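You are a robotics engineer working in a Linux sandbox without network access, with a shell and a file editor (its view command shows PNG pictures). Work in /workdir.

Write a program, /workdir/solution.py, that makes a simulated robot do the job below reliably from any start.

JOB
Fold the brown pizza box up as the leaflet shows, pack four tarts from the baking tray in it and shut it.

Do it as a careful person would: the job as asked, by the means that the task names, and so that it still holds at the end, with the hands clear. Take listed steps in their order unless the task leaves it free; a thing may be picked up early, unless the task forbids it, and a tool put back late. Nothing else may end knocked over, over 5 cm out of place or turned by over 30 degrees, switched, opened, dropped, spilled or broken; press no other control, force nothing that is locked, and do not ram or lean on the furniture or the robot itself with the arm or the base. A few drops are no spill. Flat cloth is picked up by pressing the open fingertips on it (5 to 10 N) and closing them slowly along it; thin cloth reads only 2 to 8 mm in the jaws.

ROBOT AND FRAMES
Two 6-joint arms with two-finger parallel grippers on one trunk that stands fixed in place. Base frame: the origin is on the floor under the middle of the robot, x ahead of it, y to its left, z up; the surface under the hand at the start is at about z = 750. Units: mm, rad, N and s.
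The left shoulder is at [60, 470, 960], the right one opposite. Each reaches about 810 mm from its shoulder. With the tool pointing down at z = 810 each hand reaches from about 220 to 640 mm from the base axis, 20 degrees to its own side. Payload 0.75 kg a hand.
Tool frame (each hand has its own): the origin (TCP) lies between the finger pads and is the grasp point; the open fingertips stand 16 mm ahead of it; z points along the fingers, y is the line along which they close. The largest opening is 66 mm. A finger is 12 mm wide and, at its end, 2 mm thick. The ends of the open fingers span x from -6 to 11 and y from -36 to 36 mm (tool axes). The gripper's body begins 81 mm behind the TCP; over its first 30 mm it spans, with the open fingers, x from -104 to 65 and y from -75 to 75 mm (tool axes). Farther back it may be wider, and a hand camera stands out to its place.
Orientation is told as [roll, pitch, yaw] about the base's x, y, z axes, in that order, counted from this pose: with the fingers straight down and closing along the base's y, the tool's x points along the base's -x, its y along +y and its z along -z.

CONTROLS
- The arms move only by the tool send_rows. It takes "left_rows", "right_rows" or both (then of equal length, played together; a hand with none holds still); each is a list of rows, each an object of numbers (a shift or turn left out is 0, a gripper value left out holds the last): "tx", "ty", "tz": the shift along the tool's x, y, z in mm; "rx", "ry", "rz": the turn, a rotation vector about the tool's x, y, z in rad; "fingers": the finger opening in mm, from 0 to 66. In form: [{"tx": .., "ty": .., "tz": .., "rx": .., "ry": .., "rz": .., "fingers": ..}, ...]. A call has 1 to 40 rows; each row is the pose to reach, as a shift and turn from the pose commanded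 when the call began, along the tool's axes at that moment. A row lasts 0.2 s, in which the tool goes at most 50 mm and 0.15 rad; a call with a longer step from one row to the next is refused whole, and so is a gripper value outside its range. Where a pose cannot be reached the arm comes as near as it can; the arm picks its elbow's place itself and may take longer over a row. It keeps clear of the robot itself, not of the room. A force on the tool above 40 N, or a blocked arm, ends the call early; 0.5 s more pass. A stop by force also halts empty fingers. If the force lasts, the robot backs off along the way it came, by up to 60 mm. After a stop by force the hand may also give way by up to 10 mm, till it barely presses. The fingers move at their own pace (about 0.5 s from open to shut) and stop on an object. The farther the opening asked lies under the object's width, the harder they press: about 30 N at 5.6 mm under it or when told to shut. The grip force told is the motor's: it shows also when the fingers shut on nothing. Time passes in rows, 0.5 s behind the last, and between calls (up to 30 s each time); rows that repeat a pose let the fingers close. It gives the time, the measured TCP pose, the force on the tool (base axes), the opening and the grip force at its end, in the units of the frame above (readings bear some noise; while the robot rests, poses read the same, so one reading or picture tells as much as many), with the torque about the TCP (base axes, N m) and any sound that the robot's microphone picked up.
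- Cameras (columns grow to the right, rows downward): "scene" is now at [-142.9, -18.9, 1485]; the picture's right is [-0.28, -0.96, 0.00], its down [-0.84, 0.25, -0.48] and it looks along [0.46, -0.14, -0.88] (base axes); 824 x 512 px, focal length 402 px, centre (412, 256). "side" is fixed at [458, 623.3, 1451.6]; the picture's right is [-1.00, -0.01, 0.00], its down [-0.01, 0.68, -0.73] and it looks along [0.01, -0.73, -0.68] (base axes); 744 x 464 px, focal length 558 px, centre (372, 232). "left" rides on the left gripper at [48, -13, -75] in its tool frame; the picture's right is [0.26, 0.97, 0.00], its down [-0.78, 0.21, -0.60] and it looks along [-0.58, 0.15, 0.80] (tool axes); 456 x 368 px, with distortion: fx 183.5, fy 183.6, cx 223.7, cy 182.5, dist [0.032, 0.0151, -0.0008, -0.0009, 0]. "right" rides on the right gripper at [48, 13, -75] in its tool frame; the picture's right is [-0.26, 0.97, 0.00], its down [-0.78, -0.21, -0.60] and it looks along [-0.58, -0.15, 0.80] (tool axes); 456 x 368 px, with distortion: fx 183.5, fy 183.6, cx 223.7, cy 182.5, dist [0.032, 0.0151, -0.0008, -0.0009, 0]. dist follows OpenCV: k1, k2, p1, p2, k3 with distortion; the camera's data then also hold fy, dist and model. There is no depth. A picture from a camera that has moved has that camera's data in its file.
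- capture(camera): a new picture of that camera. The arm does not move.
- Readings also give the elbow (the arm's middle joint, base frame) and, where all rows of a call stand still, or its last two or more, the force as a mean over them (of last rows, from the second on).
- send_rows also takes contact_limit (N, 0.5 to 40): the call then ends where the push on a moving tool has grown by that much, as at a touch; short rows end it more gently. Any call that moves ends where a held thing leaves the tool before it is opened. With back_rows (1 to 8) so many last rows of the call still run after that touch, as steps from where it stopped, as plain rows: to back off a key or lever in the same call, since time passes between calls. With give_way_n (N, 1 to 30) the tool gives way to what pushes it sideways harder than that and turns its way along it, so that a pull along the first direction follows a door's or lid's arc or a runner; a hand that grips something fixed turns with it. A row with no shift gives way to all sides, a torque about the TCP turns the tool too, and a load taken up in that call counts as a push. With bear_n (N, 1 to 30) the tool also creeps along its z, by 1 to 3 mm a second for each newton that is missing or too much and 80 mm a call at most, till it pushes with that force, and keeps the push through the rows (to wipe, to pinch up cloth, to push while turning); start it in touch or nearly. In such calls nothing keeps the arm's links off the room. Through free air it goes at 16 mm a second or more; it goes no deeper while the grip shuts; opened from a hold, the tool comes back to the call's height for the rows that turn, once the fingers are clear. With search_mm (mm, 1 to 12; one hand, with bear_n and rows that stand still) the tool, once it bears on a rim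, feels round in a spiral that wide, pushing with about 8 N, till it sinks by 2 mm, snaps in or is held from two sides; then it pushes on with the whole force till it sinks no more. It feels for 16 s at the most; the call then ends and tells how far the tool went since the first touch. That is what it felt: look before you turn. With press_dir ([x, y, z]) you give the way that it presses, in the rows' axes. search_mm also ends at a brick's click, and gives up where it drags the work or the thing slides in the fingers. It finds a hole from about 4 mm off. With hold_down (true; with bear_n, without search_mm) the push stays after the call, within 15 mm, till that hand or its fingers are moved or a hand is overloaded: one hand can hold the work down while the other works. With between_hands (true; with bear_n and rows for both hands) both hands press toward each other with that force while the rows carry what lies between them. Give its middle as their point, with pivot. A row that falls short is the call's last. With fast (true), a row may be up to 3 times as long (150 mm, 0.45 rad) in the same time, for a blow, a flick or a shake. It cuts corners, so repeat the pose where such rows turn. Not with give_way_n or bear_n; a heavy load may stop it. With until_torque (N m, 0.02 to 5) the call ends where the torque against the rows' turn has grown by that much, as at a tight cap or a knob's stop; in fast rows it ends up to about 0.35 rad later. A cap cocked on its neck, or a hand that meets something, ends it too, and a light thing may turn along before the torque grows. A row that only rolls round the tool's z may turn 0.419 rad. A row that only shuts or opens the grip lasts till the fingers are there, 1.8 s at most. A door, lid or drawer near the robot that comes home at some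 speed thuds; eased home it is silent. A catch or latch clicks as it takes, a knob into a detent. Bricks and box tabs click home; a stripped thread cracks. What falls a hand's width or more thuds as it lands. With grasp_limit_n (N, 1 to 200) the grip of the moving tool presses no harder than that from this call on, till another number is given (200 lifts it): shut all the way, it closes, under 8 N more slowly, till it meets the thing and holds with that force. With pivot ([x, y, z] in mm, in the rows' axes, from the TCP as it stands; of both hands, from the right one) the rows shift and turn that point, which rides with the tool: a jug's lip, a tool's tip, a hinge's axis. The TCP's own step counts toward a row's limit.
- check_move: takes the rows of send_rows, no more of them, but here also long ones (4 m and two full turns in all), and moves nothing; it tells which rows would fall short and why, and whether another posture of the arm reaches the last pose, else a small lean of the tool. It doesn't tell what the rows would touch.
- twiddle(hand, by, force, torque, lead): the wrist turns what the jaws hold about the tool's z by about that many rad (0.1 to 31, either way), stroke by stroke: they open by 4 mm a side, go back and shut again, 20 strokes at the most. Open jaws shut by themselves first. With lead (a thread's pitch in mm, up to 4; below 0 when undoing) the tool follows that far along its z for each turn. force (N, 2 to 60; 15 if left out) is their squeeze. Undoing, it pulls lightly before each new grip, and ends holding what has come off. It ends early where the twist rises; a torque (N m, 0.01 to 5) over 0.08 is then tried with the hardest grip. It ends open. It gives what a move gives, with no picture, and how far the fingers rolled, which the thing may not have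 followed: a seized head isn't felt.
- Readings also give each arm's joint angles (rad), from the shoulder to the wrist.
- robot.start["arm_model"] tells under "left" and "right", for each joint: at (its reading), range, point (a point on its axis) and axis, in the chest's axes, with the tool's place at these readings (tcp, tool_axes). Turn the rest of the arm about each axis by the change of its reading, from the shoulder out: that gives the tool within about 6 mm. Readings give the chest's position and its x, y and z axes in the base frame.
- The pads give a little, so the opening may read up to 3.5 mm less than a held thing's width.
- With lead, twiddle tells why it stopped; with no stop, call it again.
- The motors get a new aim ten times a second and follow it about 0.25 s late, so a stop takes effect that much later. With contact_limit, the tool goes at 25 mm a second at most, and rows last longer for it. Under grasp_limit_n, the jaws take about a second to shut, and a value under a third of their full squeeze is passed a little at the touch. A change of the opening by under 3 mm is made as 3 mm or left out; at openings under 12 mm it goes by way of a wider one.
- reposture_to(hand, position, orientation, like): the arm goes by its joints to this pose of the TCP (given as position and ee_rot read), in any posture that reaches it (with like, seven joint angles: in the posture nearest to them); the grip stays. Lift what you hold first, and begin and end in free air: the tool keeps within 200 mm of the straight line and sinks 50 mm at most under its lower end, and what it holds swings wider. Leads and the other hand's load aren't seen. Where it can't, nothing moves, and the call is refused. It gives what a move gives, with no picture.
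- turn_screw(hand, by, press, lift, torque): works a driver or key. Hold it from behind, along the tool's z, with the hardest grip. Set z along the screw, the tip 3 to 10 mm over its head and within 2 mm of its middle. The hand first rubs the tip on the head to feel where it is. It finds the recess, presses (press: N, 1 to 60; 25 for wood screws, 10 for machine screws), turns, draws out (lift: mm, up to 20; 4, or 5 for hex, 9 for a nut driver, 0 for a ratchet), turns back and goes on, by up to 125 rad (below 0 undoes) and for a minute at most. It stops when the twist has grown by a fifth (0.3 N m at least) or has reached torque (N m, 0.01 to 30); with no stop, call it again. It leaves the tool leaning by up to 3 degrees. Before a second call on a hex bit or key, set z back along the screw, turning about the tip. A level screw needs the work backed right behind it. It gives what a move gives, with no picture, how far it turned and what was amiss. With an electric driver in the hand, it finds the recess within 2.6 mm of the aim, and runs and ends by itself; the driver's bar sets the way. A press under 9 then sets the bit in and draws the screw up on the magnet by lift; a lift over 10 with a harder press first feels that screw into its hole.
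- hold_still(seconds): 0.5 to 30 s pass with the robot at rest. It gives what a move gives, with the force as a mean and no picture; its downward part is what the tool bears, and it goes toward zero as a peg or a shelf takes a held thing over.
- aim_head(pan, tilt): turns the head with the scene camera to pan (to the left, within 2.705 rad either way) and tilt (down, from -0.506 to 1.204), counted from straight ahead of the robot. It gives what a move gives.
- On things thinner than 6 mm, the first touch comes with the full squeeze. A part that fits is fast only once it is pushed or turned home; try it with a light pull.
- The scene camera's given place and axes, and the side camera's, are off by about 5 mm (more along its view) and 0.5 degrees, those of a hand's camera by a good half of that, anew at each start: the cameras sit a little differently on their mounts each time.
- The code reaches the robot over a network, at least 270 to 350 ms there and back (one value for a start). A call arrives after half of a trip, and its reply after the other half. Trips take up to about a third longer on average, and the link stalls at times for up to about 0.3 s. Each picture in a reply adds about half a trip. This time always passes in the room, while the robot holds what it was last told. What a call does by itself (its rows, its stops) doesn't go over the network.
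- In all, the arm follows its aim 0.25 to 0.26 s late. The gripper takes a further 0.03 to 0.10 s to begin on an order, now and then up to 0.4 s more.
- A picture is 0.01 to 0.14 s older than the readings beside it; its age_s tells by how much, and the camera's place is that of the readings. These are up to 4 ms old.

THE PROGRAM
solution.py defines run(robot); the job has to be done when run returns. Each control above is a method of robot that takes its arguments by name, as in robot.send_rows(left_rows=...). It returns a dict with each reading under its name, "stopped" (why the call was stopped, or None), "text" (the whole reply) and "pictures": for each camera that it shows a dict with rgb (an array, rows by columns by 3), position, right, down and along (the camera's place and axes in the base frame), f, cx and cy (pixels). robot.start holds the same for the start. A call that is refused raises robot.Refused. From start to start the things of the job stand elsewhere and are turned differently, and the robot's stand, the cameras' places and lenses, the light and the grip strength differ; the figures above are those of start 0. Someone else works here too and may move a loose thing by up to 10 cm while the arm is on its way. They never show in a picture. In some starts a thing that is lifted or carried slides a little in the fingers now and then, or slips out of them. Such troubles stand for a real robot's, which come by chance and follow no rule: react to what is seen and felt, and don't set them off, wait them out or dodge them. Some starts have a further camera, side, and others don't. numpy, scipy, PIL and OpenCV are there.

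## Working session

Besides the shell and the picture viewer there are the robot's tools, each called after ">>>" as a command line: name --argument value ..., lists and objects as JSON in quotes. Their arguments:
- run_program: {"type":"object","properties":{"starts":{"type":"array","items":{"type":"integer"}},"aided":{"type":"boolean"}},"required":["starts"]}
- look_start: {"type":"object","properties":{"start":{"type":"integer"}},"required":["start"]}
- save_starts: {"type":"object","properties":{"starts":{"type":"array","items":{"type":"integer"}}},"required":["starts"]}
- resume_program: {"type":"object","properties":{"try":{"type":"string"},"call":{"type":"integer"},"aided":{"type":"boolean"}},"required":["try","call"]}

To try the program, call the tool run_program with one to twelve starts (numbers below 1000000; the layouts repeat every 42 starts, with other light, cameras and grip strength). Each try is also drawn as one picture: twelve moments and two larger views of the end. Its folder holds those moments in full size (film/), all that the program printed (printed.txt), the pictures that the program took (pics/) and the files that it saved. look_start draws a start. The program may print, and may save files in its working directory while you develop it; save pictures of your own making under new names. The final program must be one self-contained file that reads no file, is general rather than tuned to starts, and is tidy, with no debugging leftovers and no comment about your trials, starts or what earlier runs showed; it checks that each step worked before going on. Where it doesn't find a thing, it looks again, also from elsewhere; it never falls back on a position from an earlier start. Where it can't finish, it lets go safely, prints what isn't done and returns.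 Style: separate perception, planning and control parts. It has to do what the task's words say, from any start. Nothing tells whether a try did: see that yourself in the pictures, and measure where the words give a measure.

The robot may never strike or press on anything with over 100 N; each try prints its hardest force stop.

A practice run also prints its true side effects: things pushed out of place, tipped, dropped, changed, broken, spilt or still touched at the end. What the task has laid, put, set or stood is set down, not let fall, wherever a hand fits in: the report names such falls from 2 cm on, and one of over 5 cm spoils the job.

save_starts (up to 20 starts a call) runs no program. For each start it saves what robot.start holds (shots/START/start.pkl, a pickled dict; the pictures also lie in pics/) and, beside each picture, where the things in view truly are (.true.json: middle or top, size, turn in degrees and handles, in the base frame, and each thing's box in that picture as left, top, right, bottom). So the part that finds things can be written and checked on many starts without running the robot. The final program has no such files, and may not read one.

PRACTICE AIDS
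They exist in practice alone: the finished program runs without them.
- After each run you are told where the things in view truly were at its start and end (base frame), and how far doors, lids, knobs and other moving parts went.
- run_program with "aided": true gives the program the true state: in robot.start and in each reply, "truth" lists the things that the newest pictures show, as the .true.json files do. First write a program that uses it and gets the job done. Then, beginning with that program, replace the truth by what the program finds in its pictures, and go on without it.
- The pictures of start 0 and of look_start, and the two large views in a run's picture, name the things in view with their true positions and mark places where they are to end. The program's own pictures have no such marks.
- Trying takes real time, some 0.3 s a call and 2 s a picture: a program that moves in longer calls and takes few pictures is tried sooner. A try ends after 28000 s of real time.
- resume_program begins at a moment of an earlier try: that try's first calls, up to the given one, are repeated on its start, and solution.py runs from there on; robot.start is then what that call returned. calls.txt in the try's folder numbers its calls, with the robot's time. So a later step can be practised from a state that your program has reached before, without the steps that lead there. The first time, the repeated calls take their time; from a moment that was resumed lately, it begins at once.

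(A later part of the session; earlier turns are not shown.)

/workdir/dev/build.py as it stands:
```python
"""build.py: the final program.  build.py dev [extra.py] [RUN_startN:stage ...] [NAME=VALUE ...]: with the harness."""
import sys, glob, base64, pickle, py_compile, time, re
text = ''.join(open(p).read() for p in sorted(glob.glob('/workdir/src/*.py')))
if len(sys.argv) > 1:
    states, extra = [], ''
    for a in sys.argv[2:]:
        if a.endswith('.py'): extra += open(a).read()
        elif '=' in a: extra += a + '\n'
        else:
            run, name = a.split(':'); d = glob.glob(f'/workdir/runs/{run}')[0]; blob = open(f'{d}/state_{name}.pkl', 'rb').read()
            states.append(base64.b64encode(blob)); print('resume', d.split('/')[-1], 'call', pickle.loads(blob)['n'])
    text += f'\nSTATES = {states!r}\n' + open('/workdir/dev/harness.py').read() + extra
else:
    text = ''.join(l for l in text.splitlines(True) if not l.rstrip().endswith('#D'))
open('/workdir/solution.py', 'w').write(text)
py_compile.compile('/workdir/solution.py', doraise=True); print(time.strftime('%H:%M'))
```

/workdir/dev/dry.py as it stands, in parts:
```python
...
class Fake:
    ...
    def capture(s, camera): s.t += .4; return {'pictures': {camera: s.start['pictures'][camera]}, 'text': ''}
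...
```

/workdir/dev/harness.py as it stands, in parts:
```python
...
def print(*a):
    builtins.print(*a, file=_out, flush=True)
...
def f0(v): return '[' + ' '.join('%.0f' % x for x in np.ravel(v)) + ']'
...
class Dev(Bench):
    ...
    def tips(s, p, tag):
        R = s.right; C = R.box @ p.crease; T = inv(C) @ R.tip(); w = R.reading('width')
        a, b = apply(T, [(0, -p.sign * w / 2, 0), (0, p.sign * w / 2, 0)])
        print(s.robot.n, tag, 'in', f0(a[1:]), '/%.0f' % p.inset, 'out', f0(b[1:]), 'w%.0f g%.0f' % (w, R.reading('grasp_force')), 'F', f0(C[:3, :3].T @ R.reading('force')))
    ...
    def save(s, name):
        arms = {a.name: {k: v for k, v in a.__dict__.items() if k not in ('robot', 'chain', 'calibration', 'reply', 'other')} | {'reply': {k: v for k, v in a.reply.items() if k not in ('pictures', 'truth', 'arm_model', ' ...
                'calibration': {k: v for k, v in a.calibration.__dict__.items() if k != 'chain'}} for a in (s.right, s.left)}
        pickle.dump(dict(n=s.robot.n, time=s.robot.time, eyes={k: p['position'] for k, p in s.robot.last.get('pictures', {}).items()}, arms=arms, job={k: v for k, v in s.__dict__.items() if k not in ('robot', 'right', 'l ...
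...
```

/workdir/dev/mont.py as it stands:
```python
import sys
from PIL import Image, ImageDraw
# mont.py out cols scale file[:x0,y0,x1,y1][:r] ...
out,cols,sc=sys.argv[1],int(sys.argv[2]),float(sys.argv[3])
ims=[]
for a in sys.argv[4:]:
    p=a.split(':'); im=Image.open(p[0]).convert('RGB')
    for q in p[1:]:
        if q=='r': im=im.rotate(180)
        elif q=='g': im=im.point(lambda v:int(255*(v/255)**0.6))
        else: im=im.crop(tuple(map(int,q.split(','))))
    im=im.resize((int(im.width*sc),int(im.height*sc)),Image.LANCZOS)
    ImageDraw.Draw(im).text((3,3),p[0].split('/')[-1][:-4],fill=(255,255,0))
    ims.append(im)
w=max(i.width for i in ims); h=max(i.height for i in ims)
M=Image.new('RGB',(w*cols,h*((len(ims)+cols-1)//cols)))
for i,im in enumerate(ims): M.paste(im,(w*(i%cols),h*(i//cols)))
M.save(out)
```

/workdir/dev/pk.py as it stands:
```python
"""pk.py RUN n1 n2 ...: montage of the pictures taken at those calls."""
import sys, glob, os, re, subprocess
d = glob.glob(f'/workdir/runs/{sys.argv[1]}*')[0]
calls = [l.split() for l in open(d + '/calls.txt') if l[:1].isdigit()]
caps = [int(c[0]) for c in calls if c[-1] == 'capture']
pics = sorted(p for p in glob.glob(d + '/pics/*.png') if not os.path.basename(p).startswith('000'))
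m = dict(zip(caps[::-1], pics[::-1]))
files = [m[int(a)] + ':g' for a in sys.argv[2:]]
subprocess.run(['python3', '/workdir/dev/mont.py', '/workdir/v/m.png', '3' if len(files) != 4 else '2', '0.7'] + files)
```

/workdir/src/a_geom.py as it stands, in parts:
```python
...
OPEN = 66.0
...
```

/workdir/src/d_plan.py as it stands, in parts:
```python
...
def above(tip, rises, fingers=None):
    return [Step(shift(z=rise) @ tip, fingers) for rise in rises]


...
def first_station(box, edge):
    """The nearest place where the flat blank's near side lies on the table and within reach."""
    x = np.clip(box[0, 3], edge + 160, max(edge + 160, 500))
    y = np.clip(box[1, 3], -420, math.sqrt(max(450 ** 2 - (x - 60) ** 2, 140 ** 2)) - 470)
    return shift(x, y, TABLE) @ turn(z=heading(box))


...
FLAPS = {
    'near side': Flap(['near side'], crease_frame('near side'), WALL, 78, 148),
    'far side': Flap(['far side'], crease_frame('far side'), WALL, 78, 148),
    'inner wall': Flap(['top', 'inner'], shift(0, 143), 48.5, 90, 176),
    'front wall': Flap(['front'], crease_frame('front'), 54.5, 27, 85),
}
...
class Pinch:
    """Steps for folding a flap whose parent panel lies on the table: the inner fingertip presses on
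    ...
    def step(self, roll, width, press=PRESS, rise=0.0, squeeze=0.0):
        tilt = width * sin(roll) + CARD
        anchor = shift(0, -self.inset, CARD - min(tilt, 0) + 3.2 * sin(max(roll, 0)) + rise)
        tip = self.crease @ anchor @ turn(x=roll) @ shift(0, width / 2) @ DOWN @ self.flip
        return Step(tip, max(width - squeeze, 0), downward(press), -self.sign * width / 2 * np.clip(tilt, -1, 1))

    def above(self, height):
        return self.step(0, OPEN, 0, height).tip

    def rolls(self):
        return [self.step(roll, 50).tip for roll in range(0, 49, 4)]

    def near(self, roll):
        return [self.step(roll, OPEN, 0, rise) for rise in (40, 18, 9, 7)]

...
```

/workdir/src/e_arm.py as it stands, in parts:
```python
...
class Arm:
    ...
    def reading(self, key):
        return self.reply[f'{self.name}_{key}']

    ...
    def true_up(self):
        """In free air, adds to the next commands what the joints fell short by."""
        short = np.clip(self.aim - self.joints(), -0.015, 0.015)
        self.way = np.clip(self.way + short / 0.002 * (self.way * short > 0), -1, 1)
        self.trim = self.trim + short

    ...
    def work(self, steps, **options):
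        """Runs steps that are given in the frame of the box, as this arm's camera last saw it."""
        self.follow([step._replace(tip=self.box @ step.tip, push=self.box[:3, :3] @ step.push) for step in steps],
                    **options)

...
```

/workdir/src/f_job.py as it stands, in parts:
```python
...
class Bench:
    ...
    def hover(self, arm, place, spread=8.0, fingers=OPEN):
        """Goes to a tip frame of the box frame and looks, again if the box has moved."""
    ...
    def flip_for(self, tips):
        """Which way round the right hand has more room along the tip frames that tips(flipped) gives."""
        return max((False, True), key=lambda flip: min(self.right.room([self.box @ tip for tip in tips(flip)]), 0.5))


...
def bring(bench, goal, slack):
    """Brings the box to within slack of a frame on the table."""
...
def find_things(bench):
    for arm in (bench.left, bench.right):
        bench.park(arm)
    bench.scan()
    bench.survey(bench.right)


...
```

```bash
cd /workdir && grep -l "swept" runs/*/out.txt | tail -30 | tr '\n' ' '; echo; for r in $(grep -l "swept" runs/0[2-4]*/out.txt | tail -6); do echo "-- $r"; grep -E "bear|nip|swept|STOP" $r | head -14 | cut -c1-140; done
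```

```text
runs/015_start0/out.txt runs/015_start2/out.txt runs/015_start5/out.txt runs/016_start2/out.txt runs/016_start5/out.txt runs/020_start0/out.txt runs/020_start5/out.txt runs/021_start0/out.txt runs/022_start0/out.txt runs/023_start0/out.txt runs/024_start0/out.txt runs/025_start0/out.txt runs/028_start0/out.txt runs/036_start0/out.txt runs/056_start0/out.txt runs/056_start1/out.txt runs/056_start10/out.txt runs/056_start14/out.txt runs/056_start18/out.txt runs/056_start6/out.txt 
-- runs/022_start0/out.txt
198 bear -3.0 -0.91 inner [-15.3 3.1] /15 outer [49.7 -0.6] w 65.1 g 0.0 F [-1.7 -3.8 18.3]
199 bear -2.4 -0.84 inner [-16.1 2.4] /15 outer [49.8 -0.5] w 66.0 g 0.0 F [2.0 2.1 11.9]
200 bear -1.8 -0.49 inner [-16.0 1.9] /15 outer [50.0 -0.6] w 66.0 g 0.0 F [-0.5 2.5 14.0]
201 bear -1.2 1.15 inner [-15.8 1.8] /15 outer [49.8 0.2] w 65.7 g 0.3 F [-0.3 2.3 14.6]
202 nip -1.2 inner [-15.6 1.8] /15 outer [44.9 0.4] w 60.6 g 11.4 F [-1.1 1.6 14.8]
203 swept 60 inner [-14.3 3.3] /16 outer [18.1 36.2] w 46.2 g 0.1 F [0.7 1.0 20.6]
210 bear -3.0 -0.97 inner [-14.8 2.8] /15 outer [50.5 -0.7] w 65.4 g 0.1 F [-1.1 -1.2 18.3]
211 bear -2.4 -0.97 inner [-15.2 2.0] /15 outer [50.7 -0.6] w 66.0 g 0.1 F [2.5 3.1 10.8]
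212 bear -1.8 1.37 inner [-15.3 1.6] /15 outer [50.7 -0.5] w 66.0 g 0.0 F [1.0 2.5 13.6]
213 nip -1.8 inner [-14.5 1.3] /15 outer [44.9 -0.5] w 59.4 g 11.1 F [-0.5 1.8 14.9]
214 swept 59 inner [-7.7 4.2] /14 outer [26.4 38.8] w 48.6 g 7.3 F [1.2 4.7 18.4]
221 bear -3.0 -1.06 inner [-14.9 2.8] /15 outer [50.7 -0.8] w 65.7 g 0.0 F [1.5 0.5 16.2]
222 bear -2.4 -0.75 inner [-15.1 2.1] /15 outer [50.9 -0.7] w 66.0 g 0.1 F [1.6 1.4 9.5]
223 bear -1.8 1.32 inner [-15.0 1.5] /15 outer [51.0 -0.7] w 66.0 g 0.1 F [1.4 2.6 15.6]
-- runs/023_start0/out.txt
302 bear -3.0 -1.12 inner [-3.0 5.0] /6 outer [62.0 1.9] w 65.1 g 0.0 F [-1.0 -1.2 26.0]
303 bear -2.4 -0.68 inner [-3.5 4.5] /6 outer [62.2 2.1] w 65.7 g 1.6 F [3.0 3.5 10.3]
304 bear -1.8 -0.86 inner [-3.4 3.9] /6 outer [62.3 2.0] w 65.7 g 0.3 F [0.9 0.8 12.0]
305 bear -1.2 -0.82 inner [-3.4 3.1] /6 outer [62.3 1.9] w 65.7 g 0.4 F [-1.4 1.6 14.6]
306 bear -0.6 -0.64 inner [-3.4 2.3] /6 outer [62.3 2.1] w 65.7 g 0.4 F [-0.0 1.5 7.7]
307 bear 0.0 0.55 inner [-3.5 1.7] /6 outer [62.2 2.0] w 65.7 g 0.1 F [1.0 2.8 14.8]
308 nip 0.0 inner [0.0 1.6] /6 outer [54.3 1.9] w 54.3 g 4.1 F [1.3 2.3 13.6]
309 swept 55 inner [-1.4 3.2] /4 outer [32.5 37.2] w 48.0 g 0.1 F [1.6 3.2 22.8]
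319 bear -3.0 -0.91 inner [-3.7 5.0] /6 outer [62.2 1.8] w 66.0 g 0.0 F [2.4 1.2 16.7]
320 bear -2.4 -0.92 inner [-3.7 4.6] /6 outer [62.3 1.9] w 66.0 g 0.1 F [1.3 0.8 16.2]
321 bear -1.8 -0.94 inner [-3.5 3.3] /6 outer [62.5 1.9] w 66.0 g 0.2 F [2.2 0.9 13.8]
322 bear -1.2 -0.84 inner [-3.6 2.9] /6 outer [62.4 1.9] w 66.0 g 0.1 F [2.7 1.7 11.2]
323 bear -0.6 -0.71 inner [-3.6 1.9] /6 outer [62.4 1.8] w 66.0 g 0.0 F [0.8 0.8 13.4]
324 bear 0.0 -0.39 inner [-3.5 1.7] /6 outer [62.5 2.0] w 66.0 g 0.0 F [2.7 1.4 7.2]
-- runs/024_start0/out.txt
302 bear -0.5 inner [-43.2 1.6] /43 outer [22.5 1.0] w 65.7 g 0.1 F [-1.0 -0.2 15.1]
303 swept 176 inner [-42.7 2.5] /43 outer [-22.8 8.2] w 20.7 g 10.2 F [-1.2 1.2 13.2]
315 bear -1.8 inner [-6.3 1.2] /6 outer [59.4 -1.2] w 65.7 g 0.0 F [2.2 1.3 13.3]
316 nip -1.8 inner [-2.7 1.5] /6 outer [53.1 -0.3] w 55.8 g 8.2 F [3.2 1.3 13.0]
317 swept 55 inner [-0.2 4.1] /4 outer [34.3 39.6] w 49.5 g 5.1 F [-1.0 3.3 25.6]
326 bear -0.5 inner [-8.5 1.6] /9 outer [55.1 0.9] w 63.6 g 0.2 F [0.3 -0.4 14.7]
327 nip -0.5 inner [-7.4 1.5] /9 outer [48.1 0.7] w 55.5 g 7.1 F [0.1 -1.4 14.5]
   STOP stopped in row 8 (right hand): the held thing left the tool; the commanded pose is now the [-0.8, -0.1, 3.7]
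328 swept 73 inner [-0.1 4.0] /6 outer [30.4 36.2] w 44.4 g 0.8 F [-0.8 0.0 3.7]
337 bear -0.5 inner [-17.8 1.9] /18 outer [48.2 1.3] w 66.0 g 0.1 F [2.1 0.3 13.6]
338 swept 101 inner [-12.7 3.8] /18 outer [16.5 29.6] w 39.0 g 6.5 F [-3.1 2.6 26.4]
   STOP stopped in row 3 (right hand): the held thing left the tool; the commanded pose is now the [1.4, -0.2, -2.0]
352 bear -0.5 inner [-28.1 1.4] /27 outer [37.3 0.3] w 65.4 g 0.0 F [1.9 2.3 17.3]
353 swept 103 inner [-25.8 2.0] /27 outer [8.6 15.3] w 36.9 g 8.9 F [-3.5 3.9 18.4]
-- runs/025_start0/out.txt
316 bear -1.8 inner [-5.5 1.3] /6 outer [60.1 -0.8] w 65.7 g 0.1 F [-0.9 0.3 14.3]
317 nip -1.8 inner [-3.7 1.2] /6 outer [52.9 -0.5] w 56.7 g 7.8 F [-1.9 -0.1 13.4]
318 swept 55 inner [1.6 3.7] /4 outer [36.7 39.4] w 50.1 g 6.7 F [-1.4 4.2 25.7]
327 bear -0.5 inner [-11.2 1.4] /10 outer [54.8 0.7] w 66.0 g 0.1 F [-1.5 0.5 16.1]
328 nip -0.5 inner [-10.3 1.5] /10 outer [47.9 0.6] w 58.2 g 11.4 F [-1.6 -1.9 18.1]
329 swept 81 inner [-2.4 3.7] /11 outer [28.4 35.3] w 44.1 g 8.0 F [-2.9 2.8 27.3]
338 bear -0.5 inner [-17.0 1.5] /17 outer [49.0 0.8] w 66.0 g 0.1 F [-0.2 0.7 17.1]
339 nip -0.5 inner [-16.2 1.6] /17 outer [37.8 0.9] w 54.0 g 2.9 F [-1.4 -2.4 19.3]
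340 swept 100 inner [-9.4 3.2] /14 outer [13.2 24.7] w 31.2 g 1.5 F [-0.9 2.8 25.3]
351 nip t751 tip [-0.6 98.3 51.3] err [-0.6 -1.8 -2.0] rot [-0.2 0.1 -0.1] F [-0.3 -0.4 -0.3] w 47.1 g 15.4
   STOP stopped in row 4 (right hand): the held thing left the tool; the commanded pose is now the [-1.5, 0.5, 0.2]
-- runs/028_start0/out.txt
316 bear -1.8 inner [-5.8 1.2] /6 outer [59.9 -1.0] w 65.7 g 0.0 F [-0.3 1.0 13.1]
317 nip -1.8 inner [-3.9 1.6] /6 outer [53.1 -0.3] w 57.0 g 9.3 F [-1.8 -1.3 13.7]
   STOP stopped in row 12 (right hand): the held thing left the tool; the commanded pose is now th [-1.4, -1.1, 6.2]
319 swept 55 inner [0.8 4.4] /4 outer [35.4 39.8] w 49.5 g 3.4 F [-2.8 4.4 15.2]
328 bear -0.5 inner [-10.9 1.6] /11 outer [54.8 0.9] w 65.7 g 0.2 F [-1.2 -0.7 15.6]
329 nip -0.5 inner [-9.3 1.6] /11 outer [47.4 0.9] w 56.7 g 11.3 F [-2.0 -1.6 17.4]
330 swept 82 inner [-1.2 4.1] /10 outer [28.7 34.8] w 42.9 g 9.8 F [0.3 4.5 21.8]
   STOP stopped in row 3 (right hand): the held thing left the tool; the commanded pose is now the [1.3, 0.1, -0.2]
-- runs/036_start0/out.txt
414 bear -1.8 inner [-24.1 0.9] /21 outer [41.5 -2.1] w 65.7 g 0.0 F [0.2 0.3 14.4]
415 nip -1.8 inner [-23.1 0.9] /21 outer [40.1 -1.9] w 63.3 g 11.1 F [0.0 3.1 12.7]
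416 swept 73 inner [-23.8 1.4] /24 outer [23.1 25.7] w 52.8 g 0.1 F [-0.4 2.6 9.5]
424 bear -0.5 inner [-23.8 1.1] /22 outer [41.6 0.1] w 65.4 g 0.1 F [0.2 0.1 16.3]
425 nip -0.5 inner [-23.6 1.4] /22 outer [38.8 0.3] w 62.4 g 11.3 F [-1.4 0.2 15.9]
426 swept 91 inner [-26.0 1.9] /25 outer [16.0 23.2] w 47.1 g 2.3 F [-1.1 3.5 4.7]
436 bear -0.5 inner [-25.7 1.1] /23 outer [39.7 0.2] w 65.4 g 0.0 F [0.8 2.1 18.5]
437 nip -0.5 inner [-25.1 1.2] /23 outer [35.2 0.0] w 60.3 g 10.6 F [0.9 2.5 17.2]
438 swept 170 inner [-30.6 1.6] /25 outer [-21.6 6.4] w 10.2 g 0.2 F [1.0 -2.8 11.5]
451 bear -0.5 inner [-25.1 1.4] /24 outer [40.9 0.9] w 66.0 g 0.1 F [-0.5 1.0 15.9]
452 nip -0.5 inner [-24.5 1.1] /24 outer [35.4 0.1] w 60.0 g 10.7 F [-1.0 -1.7 17.5]
453 swept 170 inner [-29.2 1.6] /25 outer [-17.8 7.7] w 12.9 g 0.1 F [2.1 -0.0 13.6]
463 bear -0.5 inner [-24.9 1.2] /24 outer [41.1 0.9] w 66.0 g 0.5 F [-1.2 0.1 13.6]
464 nip -0.5 inner [-20.7 1.4] /24 outer [34.2 1.0] w 54.9 g 6.9 F [-0.4 -1.4 12.7]
```

```bash
cd /workdir && diff <(sed -n '/def send/,/def route/p' src_old/e_arm.py) <(sed -n '/def send/,/def route/p' src/e_arm.py); diff <(sed -n '/^class Pinch/,/^class RollOver/p' src_old/d_plan.py) <(sed -n '/^class Pinch/,/^class RollOver/p' src/d_plan.py); grep -n "BEAR\b.*=\|PRESS.*=" src_old/*.py; sed -n '/def bear/,/def pinch/p' src_old/f_job.py; sed -n '/def crease/,/def ear/p' src_old/f_job.py | head -40
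```

```text
26c26
<         print('   STOP', reason[:90], self.reading('force'))
---
>         print('   STOP', self.robot.n, reason[:70], self.reading('force'))  #D
30c30
<         if 'left the tool' not in reason:
---
>         if self.laden or 'left the tool' not in reason:
36d35
<             print('   resync', self.reply['stopped'], self.reading('force'), np.round((self.read_pose() - self.sent)[:3, 3], 1))
src_old/d_plan.py:9:PRESS = 14.0
src_old/d_plan.py:71:    def step(self, roll, width, press=PRESS, rise=0.0, squeeze=0.0):
src_old/f_job.py:7:BEAR, NIP = 16.0, 13.0
    def bear(self, plan, roll):
        """Settles the press straight down and, on a flat flap, rolls till both fingertips bear; returns the roll."""
        arm, rising, level = self.right, False, plan.angle >= 10
        push = (self.box @ plan.crease)[:3, :3] @ (0, -1.5, -BEAR)
        for _ in range(12):
            force, lever = arm.load()
            inward = -plan.sign * lever / (OPEN / 2)
            if force > 6 and not level:
                level = inward > -0.3 and (rising or inward < 0.6)
                rising = inward <= -0.3
                roll += 0 if level else 0.6 if rising else -1.2
            if not arm.correct_push(push, 3.5) and level:
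                break
            arm.follow(placed(self.box, [plan.step(roll, OPEN)]))
        return roll

    def pinch(self, plan, goal):
    def crease(self, name):
        """Folds a flap that lies on the table till it rests at its least angle or more."""
        flap, guesses = FLAPS[name], ({},)
        count, corner = len(flap.hinges), 6.0 * (name == 'front wall')

        def plan():
            return self.plan_pinch(flap, self.angle(flap) + corner)

        for _ in range(6):
            if self.angle(flap) >= flap.least:
                return
            self.hover(plan().above(self.HOVER + 3 * corner), guesses)
            stroke, before = plan(), self.angle(flap) / count
            self.pinch(stroke, flap.goal)
            guesses = [dict.fromkeys(flap.hinges, rest)
                       for rest in np.linspace(before, rest_after(stroke.reached / count) + 4, 4)]
            if corner:
                guesses = [{**guess, 'top': self.folds['top'] - 4, 'inner': self.folds['inner'] - 4} for guess in guesses]
            if stroke.angle > 4:
                self.overview(guesses, LID_VIEW if PANELS[flap.hinges[0]].parent == 'lid' else OVERVIEW)
                guesses = ({},)
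        raise Failure(f'the {name} does not stay up')

    def twist_ear(self, name, goal):
        """Takes an ear by its faces, twists it past its place, and lets go where it comes to rest."""
        def grip(angle, rise=0.0):
            return shift(z=rise) @ self.box @ ear_grip(name, {**self.folds, name: angle})

        arm, start, rest = self.right, self.folds.get(name, 0.0), rest_after(goal)
        arm.travel(grip(start, 45), 44.0)
        arm.follow([Step(grip(start, rise)) for rise in (20, 5, 0, 0)] + [Step(grip(start), 0.0)], grasp_limit_n=20)
        self.tell('gripped'); self.peek()
        arm.follow([Step(grip(angle)) for angle in np.linspace(start, goal, 20)[1:]])
        self.tell('twisted'); self.peek()
        arm.wait(4)
        arm.follow([Step(grip(angle)) for angle in np.linspace(goal, rest, 8)[1:]] + [Step(grip(rest), 24.0)] * 2
                   + [Step(grip(rest, rise), OPEN if rise > 20 else None) for rise in (10, 30, 55)])
        self.peek()
        self.overview([{name: angle} for angle in np.linspace(start, rest + 5, 4)])
```

```bash
cd /workdir && for r in runs/020_start0 runs/020_start5 runs/021_start0 runs/016_start2; do echo "-- $r"; grep -E "nip|swept|STOP|peek" $r/out.txt | head -16 | cut -c1-150; done; for s in 14 18; do sed -n '/stage 1/,/TROUBLE/p' runs/056_start$s/out.txt | cut -c1-150; done; sed -n 24,34p runs/056_start1/calls.txt; ls runs/056_start1/film
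```

```text
-- runs/020_start0
21 nip -1.8 inner [-10.5 2.1] /12 outer [48.0 0.3] w 58.5 g 11.4 F [-3.3 1.4 15.3]
22 swept 55 inner [-8.2 3.6] /10 outer [24.7 37.4] w 47.1 g 0.1 F [-6.5 2.0 21.9]
23 peek  [436.0 -210.0 -22.0] 
32 nip -1.8 inner [-10.6 2.0] /12 outer [48.2 0.2] w 58.8 g 10.9 F [-2.6 0.9 15.5]
33 swept 57 inner [-4.9 4.8] /11 outer [27.2 37.6] w 45.9 g 0.1 F [-3.2 3.8 13.9]
34 peek  [440.0 -209.0 -22.0] ns=20
41 nip -0.5 inner [-12.4 2.3] /15 outer [43.7 1.6] w 56.1 g 9.9 F [-2.7 0.8 16.0]
42 swept 83 inner [-5.9 5.0] /13 outer [23.0 35.0] w 41.7 g 11.3 F [-7.2 5.8 17.0]
43 peek  [447.0 -211.0 -22.0] ns=67
52 nip -0.5 inner [-17.6 2.1] /21 outer [37.3 1.5] w 54.9 g 6.8 F [-2.5 -0.3 14.4]
53 swept 148 inner [-9.5 4.2] /19 outer [-1.3 11.7] w 11.1 g 0.1 F [-5.3 4.4 23.1]
54 peek  [451.0 -210.0 -23.0] ns=121
64 swept 148 inner [-31.3 8.7] /39 outer [-18.2 18.8] w 16.5 g 4.9 F [-0.2 0.6 13.0]
65 peek  [471.0 -216.0 -24.0] ns=133
75 swept 156 inner [-33.0 4.4] /40 outer [-14.5 17.2] w 22.5 g 4.8 F [-1.1 -0.3 13.9]
76 peek  [481.0 -220.0 -25.0] nbe=-5 nfe=-5 ns=137
-- runs/020_start5
13 nip -2.4 inner [-9.8 3.6] /12 outer [49.2 1.2] w 59.1 g 11.8 F [-2.7 1.3 15.2]
14 swept 56 inner [-11.2 4.8] /11 outer [22.8 39.9] w 48.9 g 0.1 F [-4.1 0.4 16.8]
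15 peek  [415.0 -205.0 -23.0] ns=11
22 nip -0.5 inner [-8.6 3.8] /13 outer [47.2 2.8] w 55.8 g 7.7 F [2.0 -1.8 15.8]
   STOP stopped in row 8 (right hand): the held thing left the tool; the commanded pose is now the [-0.5, -2.0, 8.0]
23 swept 65 inner [-4.4 9.3] /9 outer [22.9 37.8] w 39.5 g 12.8 F [-2.0 -0.4 8.0]
24 peek  [419.0 -206.0 -24.0] ns=28
33 nip -0.5 inner [-13.8 3.8] /16 outer [42.8 2.8] w 56.6 g 9.8 F [-1.3 -0.7 19.2]
34 swept 87 inner [-10.0 5.4] /15 outer [16.7 33.0] w 38.4 g 5.1 F [-6.7 2.5 21.4]
35 peek  [425.0 -209.0 -24.0] ns=77
44 nip -0.5 inner [-19.8 3.7] /22 outer [35.4 2.9] w 55.2 g 5.1 F [-1.2 0.1 14.1]
45 swept 148 inner [-20.3 4.7] /20 outer [-10.6 13.1] w 12.9 g 3.1 F [-5.8 3.3 18.3]
46 peek  [428.0 -209.0 -24.0] ns=134
65 nip -1.8 inner [-3.4 1.3] /12 outer [52.0 0.2] w 55.4 g 4.8 F [0.2 -1.3 7.1]
66 swept 52 inner [4.9 -4.0] /7 outer [35.1 28.2] w 44.1 g 0.1 F [-0.7 -1.0 15.0]
67 peek  [452.0 -302.0 4.0] ns=78
-- runs/021_start0
94 nip -1.8 inner [-12.6 2.1] /12 outer [48.3 -0.3] w 60.9 g 11.3 F [1.7 -1.7 14.9]
95 swept 57 inner [-12.9 2.7] /13 outer [20.8 36.9] w 48.0 g 0.1 F [2.3 -1.8 20.2]
96 peek  [425.0 -309.0 0.0] fs=7 ns=81
106 nip -1.8 inner [-14.1 2.0] /12 outer [47.7 -0.5] w 61.8 g 11.5 F [1.7 -0.8 18.0]
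107 swept 66 inner [-13.0 3.1] /15 outer [19.7 36.2] w 46.5 g 2.5 F [1.0 3.6 15.9]
108 peek  [409.0 -310.0 -1.0] fs=50 ns=80
118 nip -0.5 inner [-15.4 2.0] /14 outer [43.4 0.8] w 58.8 g 11.7 F [0.5 0.4 18.9]
119 swept 80 inner [-11.7 3.0] /15 outer [16.7 32.8] w 41.1 g 0.0 F [2.3 -1.6 21.3]
120 peek  [394.0 -311.0 -2.0] fs=70 ns=80
129 nip -0.5 inner [-19.2 1.7] /21 outer [35.7 0.7] w 54.9 g 6.3 F [0.7 -2.6 18.9]
130 swept 148 inner [-16.8 2.6] /18 outer [-7.8 10.5] w 12.0 g 0.0 F [-0.5 5.2 12.7]
131 peek  [372.0 -317.0 -1.0] fs=113 ns=80
142 swept 148 inner [-41.3 3.0] /40 outer [-21.6 18.2] w 24.9 g 4.3 F [-0.5 0.7 9.5]
143 peek  [360.0 -318.0 -1.0] fbe=-2 ffe=-2 fs=137 ns=80
-- runs/016_start2
13 nip inner [-10.6 2.0] /12 outer [48.7 -0.6] w 59.3 g 8.2 F [-1.7 0.8 12.7]
15 peek  [376.0 -146.0 -16.0] 
24 nip inner [-10.9 2.0] /12 outer [48.7 -0.6] w 59.7 g 5.7 F [-2.1 0.1 12.2]
26 peek  [378.0 -147.0 -16.0] 
35 nip inner [-9.2 2.1] /12 outer [49.7 -0.3] w 58.9 g 5.8 F [-2.8 0.4 13.6]
37 peek  [378.0 -147.0 -16.0] 
46 nip inner [-10.8 2.0] /12 outer [48.9 -0.7] w 59.7 g 7.6 F [-3.1 -0.0 12.9]
48 peek  [380.0 -147.0 -16.0] 
57 nip inner [-10.1 1.7] /12 outer [48.3 -0.9] w 58.5 g 3.5 F [-4.1 0.8 13.9]
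59 peek  [384.0 -147.0 -17.0] 
69 nip inner [-11.1 1.8] /12 outer [48.2 -0.2] w 59.3 g 6.2 F [-2.0 0.1 12.4]
71 peek  [387.0 -148.0 -17.0] 
80 nip inner [-8.8 2.0] /12 outer [48.0 -0.4] w 56.9 g 8.7 F [-3.7 -0.0 11.0]
82 peek  [389.0 -149.0 -17.0] ns=6
91 nip inner [-10.1 2.3] /12 outer [48.8 -0.3] w 58.9 g 7.3 F [-1.0 0.9 12.0]
93 peek  [391.0 -149.0 -17.0] ns=19
== stage 1 folding the sides call 14 t30
16 lookR 92/1 s0 [406 -347 27] z1 T[409 -345 28] 
22 nip -3.0 in [-8 2] /12 out [49 -1] w56 g13 F [-1 1 14]
23 swept 53 in [-5 3] /8 out [28 36] w47 g0 F [0 0 24]
24 peek [409 -345 28] ns=11
28 searched [478 -231 24] T[513 -427 28]
28 TROUBLE the box is not where it was expected look:1299 < look:1907 < hover:1309 < overview:1317 < crease:1446 < fold_sides:1764
== stage 1 folding the sides call 14 t30
16 lookR 94/2 s0 [505 -143 9] z0 T[503 -144 9] 
19 lookR 145/18 s1 [499 -327 12] z1 T[496 -327 12] 
21 lookR 118/4 s0 [499 -329 12] z1 T[496 -327 12] 
26 nip -2.4 in [-7 2] /12 out [49 0] w56 g10 F [0 -2 13]
27 swept 53 in [-0 2] /8 out [30 33] w44 g0 F [2 3 23]
28 peek [494 -327 12] ns=18
32 searched [587 -237 10] T[574 -435 12]
32 TROUBLE the box is not where it was expected look:1299 < look:1907 < hover:1309 < overview:1317 < crease:1446 < fold_sides:1764
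24 50.6 s send_rows
25 56.8 s send_rows
26 60.1 s send_rows
27 60.4 s capture
28 63.2 s send_rows
29 64.3 s reposture_to
30 70.4 s send_rows
31 70.7 s capture
32 72.7 s capture
33 75.3 s send_rows
34 77.8 s send_rows
00_0s.png
01_15s.png
02_29s.png
03_51s.png
04_63s.png
05_78s.png
06_85s.png
07_95s.png
08_101s.png
09_110s.png
10_120s.png
11_126s.png
```

```bash
cd /workdir && python3 dev/pk.py 056_start1 27 31 && cp v/m.png v/a.png && python3 dev/pk.py 056_start10 27 40 && cp v/m.png v/b.png && python3 dev/pk.py 020_start0 23 34 && cp v/m.png v/c.png && python3 -c "
from PIL import Image
ims=[Image.open(f'/workdir/v/{k}.png') for k in 'abc']
print([i.size for i in ims])
w=max(i.size[0] for i in ims); h=sum(i.size[1] for i in ims)
o=Image.new('RGB',(w,h)); y=0
for i in ims: o.paste(i,(0,y)); y+=i.size[1]
o=o.crop((0,0,640,h)).resize((900,int(h*900/640))); o.save('/workdir/v/m.png')"
```

```text
[(957, 257), (957, 257), (957, 257)]
```

View /workdir/v/m.png

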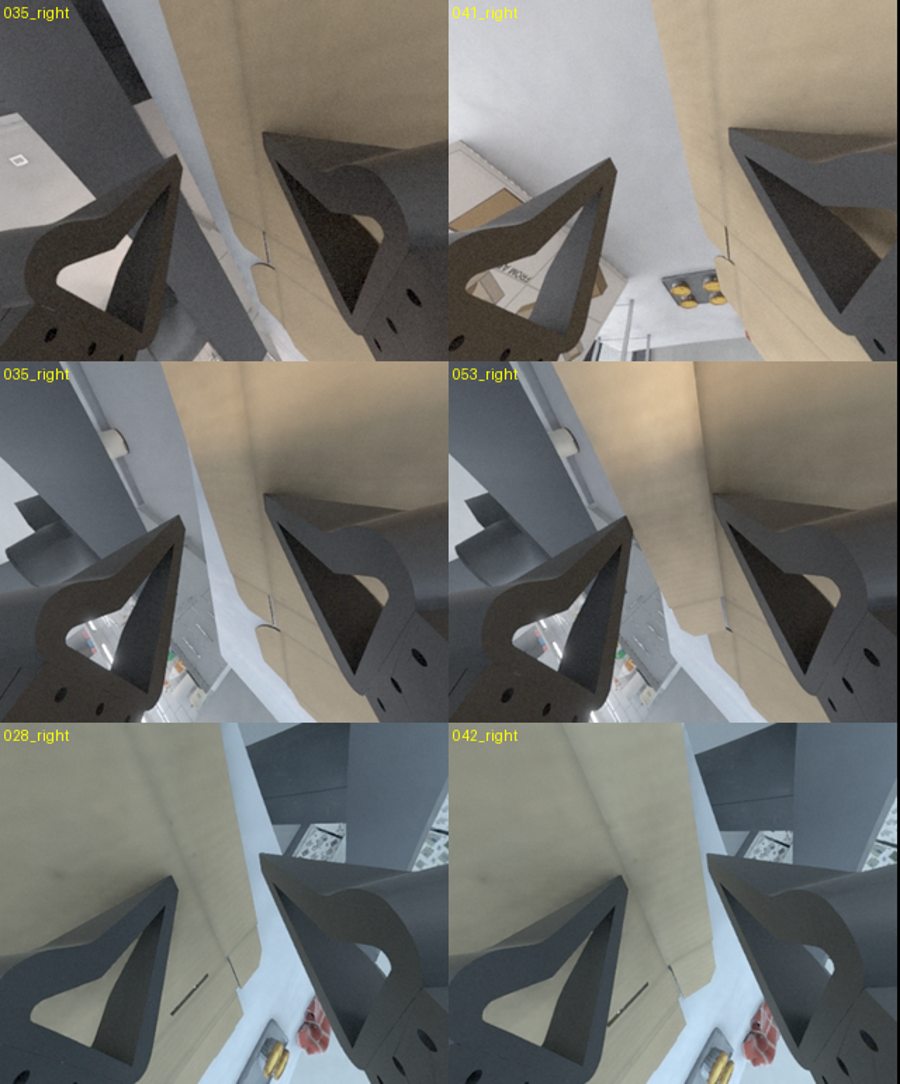

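```bash
cd /workdir && ls runs/020_start0 runs/056_start1; sed -n 1,30p runs/020_start0/out.txt | cut -c1-170; sed -n 18,30p runs/020_start0/calls.txt; grep -n "stuck\|tunnel\|pierc" -r dev/*.py | head
```

```text
runs/020_start0:
calls.txt
film
film.png
log.pkl
out.txt
pics
printed.txt
solution.py
state_cal.pkl
state_end.pkl
state_moved.pkl
state_near.pkl

runs/056_start1:
calls.txt
film
film.png
log.pkl
out.txt
pics
printed.txt
solution.py
state_0.pkl
state_1.pkl
state_end.pkl
found [438.0 -156.0 -23.0]
3 look 143/22 box [440.2 -157.5 750.4 -23.6] tilt [0.1 -0.0] true [438.0 -149.0 -24.0] 
5 look 192/18 box [444.9 -153.6 750.1 -23.3] tilt [0.2 0.0] true [438.0 -149.0 -24.0] 
7 look 157/4 box [446.6 -157.1 749.9 -24.2] tilt [0.2 -0.0] true [438.0 -149.0 -24.0] 
9 look 108/7 box [448.9 -156.0 751.2 -24.8] tilt [0.0 -0.1] true [438.0 -149.0 -24.0] 
mount [0.4 0.7 2.0]
cal [0.7 0.1 -0.2 -4.3 -1.9 1.3 1.5 0.9 2.3 -0.3 -0.5 0.6 448.8 -156.5 750.6 -24.7] [0.4 0.3 0.4 0.2 0.2 1.7 0.9 1.0 1.4 0.2 0.3 1.7 2.7 3.1 1.3 0.6]
11 look 95/3 box [448.7 -157.0 750.0 -24.7] tilt [0.0 -0.1] true [438.0 -149.0 -24.0] 
14 look 138/23 box [446.7 -220.0 750.4 -22.7] tilt [0.0 -0.1] true [438.0 -211.0 -22.0] 
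saved cal 14
16 look 93/0 box [447.4 -219.2 750.7 -22.6] tilt [-0.0 0.0] true [438.0 -211.0 -22.0] 
18 land inner [-11.6 3.0] /12 outer [54.0 -0.5] w 65.7 g 0.1 F [-0.1 -0.9 17.1]
21 nip -1.8 inner [-10.5 2.1] /12 outer [48.0 0.3] w 58.5 g 11.4 F [-3.3 1.4 15.3]
22 swept 55 inner [-8.2 3.6] /10 outer [24.7 37.4] w 47.1 g 0.1 F [-6.5 2.0 21.9]
23 peek  [436.0 -210.0 -22.0] 
27 look 93/0 box [448.3 -217.0 750.6 -22.0] tilt [-0.0 0.0] true [439.0 -208.0 -21.0] 
29 land inner [-11.9 3.1] /12 outer [53.7 -0.5] w 65.7 g 0.0 F [0.0 -0.5 14.8]
32 nip -1.8 inner [-10.6 2.0] /12 outer [48.2 0.2] w 58.8 g 10.9 F [-2.6 0.9 15.5]
33 swept 57 inner [-4.9 4.8] /11 outer [27.2 37.6] w 45.9 g 0.1 F [-3.2 3.8 13.9]
34 peek  [440.0 -209.0 -22.0] ns=20
38 look 92/0 box [449.8 -217.8 750.3 -22.5] tilt [0.0 -0.0] true [441.0 -209.0 -22.0] ns=24(20)
40 land inner [-14.8 2.4] /15 outer [50.9 1.8] w 65.7 g 0.0 F [-3.2 0.8 18.1]
41 nip -0.5 inner [-12.4 2.3] /15 outer [43.7 1.6] w 56.1 g 9.9 F [-2.7 0.8 16.0]
42 swept 83 inner [-5.9 5.0] /13 outer [23.0 35.0] w 41.7 g 11.3 F [-7.2 5.8 17.0]
43 peek  [447.0 -211.0 -22.0] ns=67
47 look 159/14 box [458.5 -222.2 750.4 -23.3] tilt [-0.0 -0.1] true [451.0 -211.0 -23.0] ns=38(33)
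49 look 89/5 box [458.4 -220.6 750.7 -23.7] tilt [-0.1 -0.0] true [451.0 -211.0 -23.0] ns=38(33)
51 land inner [-20.0 1.9] /21 outer [45.4 1.5] w 65.4 g 0.0 F [-2.3 0.9 18.7]
52 nip -0.5 inner [-17.6 2.1] /21 outer [37.3 1.5] w 54.9 g 6.8 F [-2.5 -0.3 14.4]
53 swept 148 inner [-9.5 4.2] /19 outer [-1.3 11.7] w 11.1 g 0.1 F [-5.3 4.4 23.1]
18 37.1 s send_rows
19 38.2 s send_rows
20 39.4 s send_rows
21 45.4 s send_rows
22 47.9 s send_rows
23 48.3 s capture
24 50.9 s send_rows
25 52.0 s reposture_to
26 53.5 s send_rows
27 53.9 s capture
28 56.1 s send_rows
29 57.9 s send_rows
30 59.0 s send_rows
```

```bash
cd /workdir && diff <(sed -n '/^class Pinch/,/^class [A-OQ-Z]/p' runs/020_start0/solution.py | head -75) <(sed -n '/^class Pinch/,/^class RollOver/p' src/d_plan.py) | head -90; diff <(sed -n '/def send/,/def route/p' runs/020_start0/solution.py) <(sed -n '/def send/,/def route/p' src/e_arm.py) | head -50;  sed -n '/def pinch/,/def crease/p' runs/020_start0/solution.py | head -30; grep -n "BEAR.*=" runs/02[0-8]_start0/solution.py | grep -v bear_n
```

```text
10c10
<         self.inset = min(40, OPEN - self.reach - self.GAP)
---
>         self.inset = min(length + 6, OPEN - self.reach - self.GAP)
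13c13
<         self.last, self.reached = (0, OPEN), angle
---
>         self.last, self.reached, self.way_back = (0, OPEN), angle, []
17c17
<         anchor = shift(0, -self.inset, CARD - min(tilt, 0) + 2 * sin(max(roll, 0)) + rise)
---
>         anchor = shift(0, -self.inset, CARD - min(tilt, 0) + 3.2 * sin(max(roll, 0)) + rise)
19c19
<         return Step(tip, max(width - squeeze, 0), press, -self.sign * width / 2 * np.clip(tilt, -1, 1))
---
>         return Step(tip, max(width - squeeze, 0), downward(press), -self.sign * width / 2 * np.clip(tilt, -1, 1))
23a24,26
>     def rolls(self):
>         return [self.step(roll, 50).tip for roll in range(0, 49, 4)]
> 
28c31
<         return [self.step(roll, OPEN, 0, rise) for rise in (4, 2, 0.5)] + [self.step(roll, OPEN, PRESS / 2), self.step(roll, OPEN)]
---
>         return [self.step(roll, OPEN, 0, rise) for rise in (4, 2, 0.5)] + [self.step(roll, OPEN, press) for press in (5, 10, PRESS)]
42,43c45,47
<         depth, steps = self.length * sin(self.angle), []
<         for now in np.linspace(roll + 2, 46, 8):
---
>         depth, sweeps = self.length * sin(self.angle), goal > 115
> 
>         def stuck(now):
45,50c49,56
<             self.last = now, math.sqrt(self.length ** 2 - rise ** 2) + self.inset * cos(now) - 0.095 * depth
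<             self.reached = now + math.degrees(math.asin(rise / self.length))
<             steps.append(self.step(*self.last, squeeze=self.SQUEEZE * (self.angle < 40)))
<             if self.reached - now > 55:
<                 break
<         else:
---
>             width = math.sqrt(self.length ** 2 - rise ** 2) + self.inset * cos(now) - 0.095 * depth
>             return width, now + math.degrees(math.asin(rise / self.length))
> 
>         end = next((now for now in np.arange(roll + 2, 46) if stuck(now)[1] > (now + 55 if sweeps else goal)), 46)
>         rolls = np.linspace(roll + 2, end, int((end - roll) / 4.5) + 2)
>         steps = [self.step(now, stuck(now)[0], squeeze=self.SQUEEZE * (self.angle < 40)) for now in rolls]
>         self.last, self.reached = (end, stuck(end)[0]), stuck(end)[1]
>         if end == 46 or not sweeps:
58,59c64,65
<         path = list(np.linspace(self.last, on_arc(115), 7)[1:]) + [on_arc(at) for at in np.linspace(115, goal, 5)[1:]]
<         self.last, self.reached = path[-1], goal
---
>         path = list(np.linspace(self.last, on_arc(115), 7)[1:]) + [on_arc(at) for at in np.linspace(115, goal, 6)[1:]]
>         self.last, self.reached, self.way_back = on_arc(100), goal, [on_arc(at) for at in np.linspace(goal, 100, 5)[1:]]
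64c70,71
<         steps = [self.step(roll, width, 0, rise)._replace(fingers=None) for rise in (1, 5)]
---
>         steps = [self.step(*place, PRESS / 2) for place in self.way_back]
>         steps += [self.step(roll, width, 0, rise)._replace(fingers=None) for rise in (2, 8, 15)]
66,72c73,74
<             steps.append(self.step(roll * (1 - 0.4 * share), width + (OPEN - width) * share, 0, 6 + 6 * share))
<         return steps + [self.step(0.45 * roll, OPEN, 0, 35), self.step(0.3 * roll, OPEN, 0, 60)]
< 
< 
< def rest_after(angle):
<     """Where a crease comes to rest after it was held at this angle."""
<     return 0.64 * angle - 6.5
---
>             steps.append(self.step(roll * (1 - 0.4 * share), width + (OPEN - width) * share, 0, 16 + 8 * share))
>         return steps + [self.step(0.45 * roll, OPEN, 0, 45), self.step(0.3 * roll, OPEN, 0, 70)]
75c77
< # ==========================================================================
---
> class RollOver:
14c14
<             message.append({**row, **({} if fingers is None else {'fingers': fingers})})
---
>             message.append({**row, **({} if fingers is None else {'fingers': np.clip(fingers, 0, OPEN)})})
17c17,19
<             options, self.in_step = {**options, 'press_dir': (-self.sent[2, :3]).tolist()}, False
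---
>             way = unit(self.tip_jacobian(self.aim) @ self.give(self.aim, downward(1.0)))
>             options = {**options, 'press_dir': (way @ self.sent[:3, :3]).tolist(), 'bear_n': -options['bear_n'] * way[2]}
>             self.in_step = False
19c21,22
<         reason = self.reply['stopped']
---
>         self.clicked = self.clicked or 'click' in self.reply['text']
>         reason = self.reply['stopped'] or ('out of reach' in self.reply['text'] and 'short of its goal')
23c26
<         print('   STOP', reason[:90], self.reading('force'))
---
>         print('   STOP', self.robot.n, reason[:70], self.reading('force'))  #D
25c28,30
<         if 'left the tool' not in reason:
---
>         if self.other.in_step:
>             self.other.command_absolutely(self.other.sent)
>         if self.laden or 'left the tool' not in reason:
28c33,36
<         return spread[int(reason.split('row')[1].split()[0]):]
---
>         done = int(reason.split('row')[1].split()[0])
>         if 'bear_n' not in options:
>             self.command_absolutely(now[done - 1][0])
>         return spread[min(done, len(spread) - 1):]
31,69d38
< def send(s, rows, options):
<     out = _send(s, rows, options)
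<     MOVES.append(dict(n=s.robot.n, arm=s.name, sent=s.sent, joints=s.joints(), aim=s.aim, way=s.way, ok=s.in_step, left=len(out), force=s.reading('force'), torque=s.reading('ft_torque')))
<     return out
< Arm.send = send
< def run(robot):
<     if STATE:
<         st = pickle.loads(base64.b64decode(STATE)); spy = Spy(robot, st['n'])
<         job = Dev.__new__(Dev); job.__dict__.update(st['job']); job.robot = spy
<         for name, d in st['arms'].items():
<             a = Arm.__new__(Arm); a.__dict__.update(d); a.robot = spy
<             a.chain = Chain.__new__(Chain); a.chain.__dict__.update(d['chain'])
<             a.calibration = Calibration.__new__(Calibration); a.calibration.__dict__.update(d['calibration'], chain=a.chain)
<             setattr(job, name, a)
<     else:
<         job = Dev(Spy(robot, 0))
<     t = time.time()
    def pinch(self, plan, goal):
        """One stroke that folds a flap farther."""
        arm, roll = self.right, -3.0 if plan.angle < 10 else -0.5
        arm.follow(placed(self.box, plan.near(roll)))
        arm.true_up()
        arm.follow(placed(self.box, plan.land(roll)), grasp_limit_n=NIP)
        if arm.load()[0] < BEAR - 3:
            self.tips(plan, 'light')
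            arm.follow(placed(self.box, [plan.step(roll, OPEN)] * 3), bear_n=BEAR)
        self.tips(plan, 'land')
        if plan.angle < 10:
            roll = self.rock(plan, roll)
        if plan.angle < 40:
            arm.grip([OPEN - 4, plan.nip()])
            self.tips(plan, 'nip %.1f' % roll)
            plan.anchor(inv(self.box) @ arm.tip(), arm.reading('width'))
        arm.follow(placed(self.box, plan.fold(roll, goal)), bear_n=BEAR)
        self.tips(plan, 'swept %.0f' % plan.reached); self.peek()
        if plan.reached >= goal:
            arm.wait(6)
        arm.follow(placed(self.box, plan.release()))

    def crease(self, name, length, flipped, least, goal, along=0.0):
runs/020_start0/solution.py:797:BEAR, NIP = 15.0, 13.0
runs/021_start0/solution.py:813:BEAR, NIP = 16.0, 13.0
runs/022_start0/solution.py:826:BEAR, NIP = 16.0, 13.0
runs/023_start0/solution.py:874:BEAR, NIP = 16.0, 13.0
runs/024_start0/solution.py:887:BEAR, NIP = 16.0, 13.0
runs/025_start0/solution.py:903:BEAR, NIP = 16.0, 13.0
runs/026_start0/solution.py:903:BEAR, NIP = 16.0, 13.0
runs/027_start0/solution.py:889:BEAR, NIP = 16.0, 13.0
runs/028_start0/solution.py:891:BEAR, NIP = 16.0, 13.0
```

```bash
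cd /workdir && cat > dev/x4.py <<'EOF'
def lifted(bench):
    bench.robot.capture(camera='right')
    return max([t['centre'][2] - 751 for t in bench.robot.truth if t['name'].startswith('brown') and 'side' not in t['name'] and 'ear' not in t['name']], default=-1)
def exp(bench):
    find_things(bench)
    arm = bench.right
    bring(bench, first_station(bench.box, bench.edge), 30)
    x = bench.robot.start['truth']; yaw = [t for t in x if t['name'] == 'brown pizza box'][0]['yaw']
    roll = {156: -3, 173: 46, 168: 25}[round(yaw)]
    flap = FLAPS['near side']
    flipped = bench.flip_for(lambda flip: Pinch(flap.crease, flap.length, flip, 0).rolls())
    plan = Pinch(flap.crease, flap.length, flipped, 0); plan.inset = 30
    bench.hover(arm, plan.above(70))
    arm.work([plan.step(r, OPEN, 0, 40) for r in np.linspace(0, roll, 8)])
    for force in (10, 13, 16, 19, 22, 25, 28):
        arm.work(plan.near(roll)[1:]); arm.true_up()
        arm.work([plan.step(roll, OPEN, 0, rise) for rise in (4, 2, 0.5)] + [plan.step(roll, OPEN, f) for f in np.linspace(4, force, 5)] + [plan.step(roll, OPEN, force)] * 8)
        bench.tips(plan, 'roll %d force %d' % (roll, force))
        arm.work([plan.step(roll, OPEN, 0, rise) for rise in (2, 8, 15, 25, 25)])
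        up = lifted(bench); print('   lifted', up, f0(arm.reading('force')))
        if up > 3:
            for r in (roll - 20, roll + 10, 0, -10):
                arm.work([plan.step(roll, OPEN, 0, 3)] + [plan.step(q, OPEN, 2, 0) for q in np.linspace(roll, min(r, 52), 8)] + [plan.step(min(r, 52), OPEN, 0, rise) for rise in (2, 8, 15, 25, 25)])
                up = lifted(bench); print('   after roll', r, 'lifted', up); roll = min(r, 52)
                if up < 3: break
            return
EOF
python3 dev/build.py dev dev/x4.py
```

```text
00:14
```

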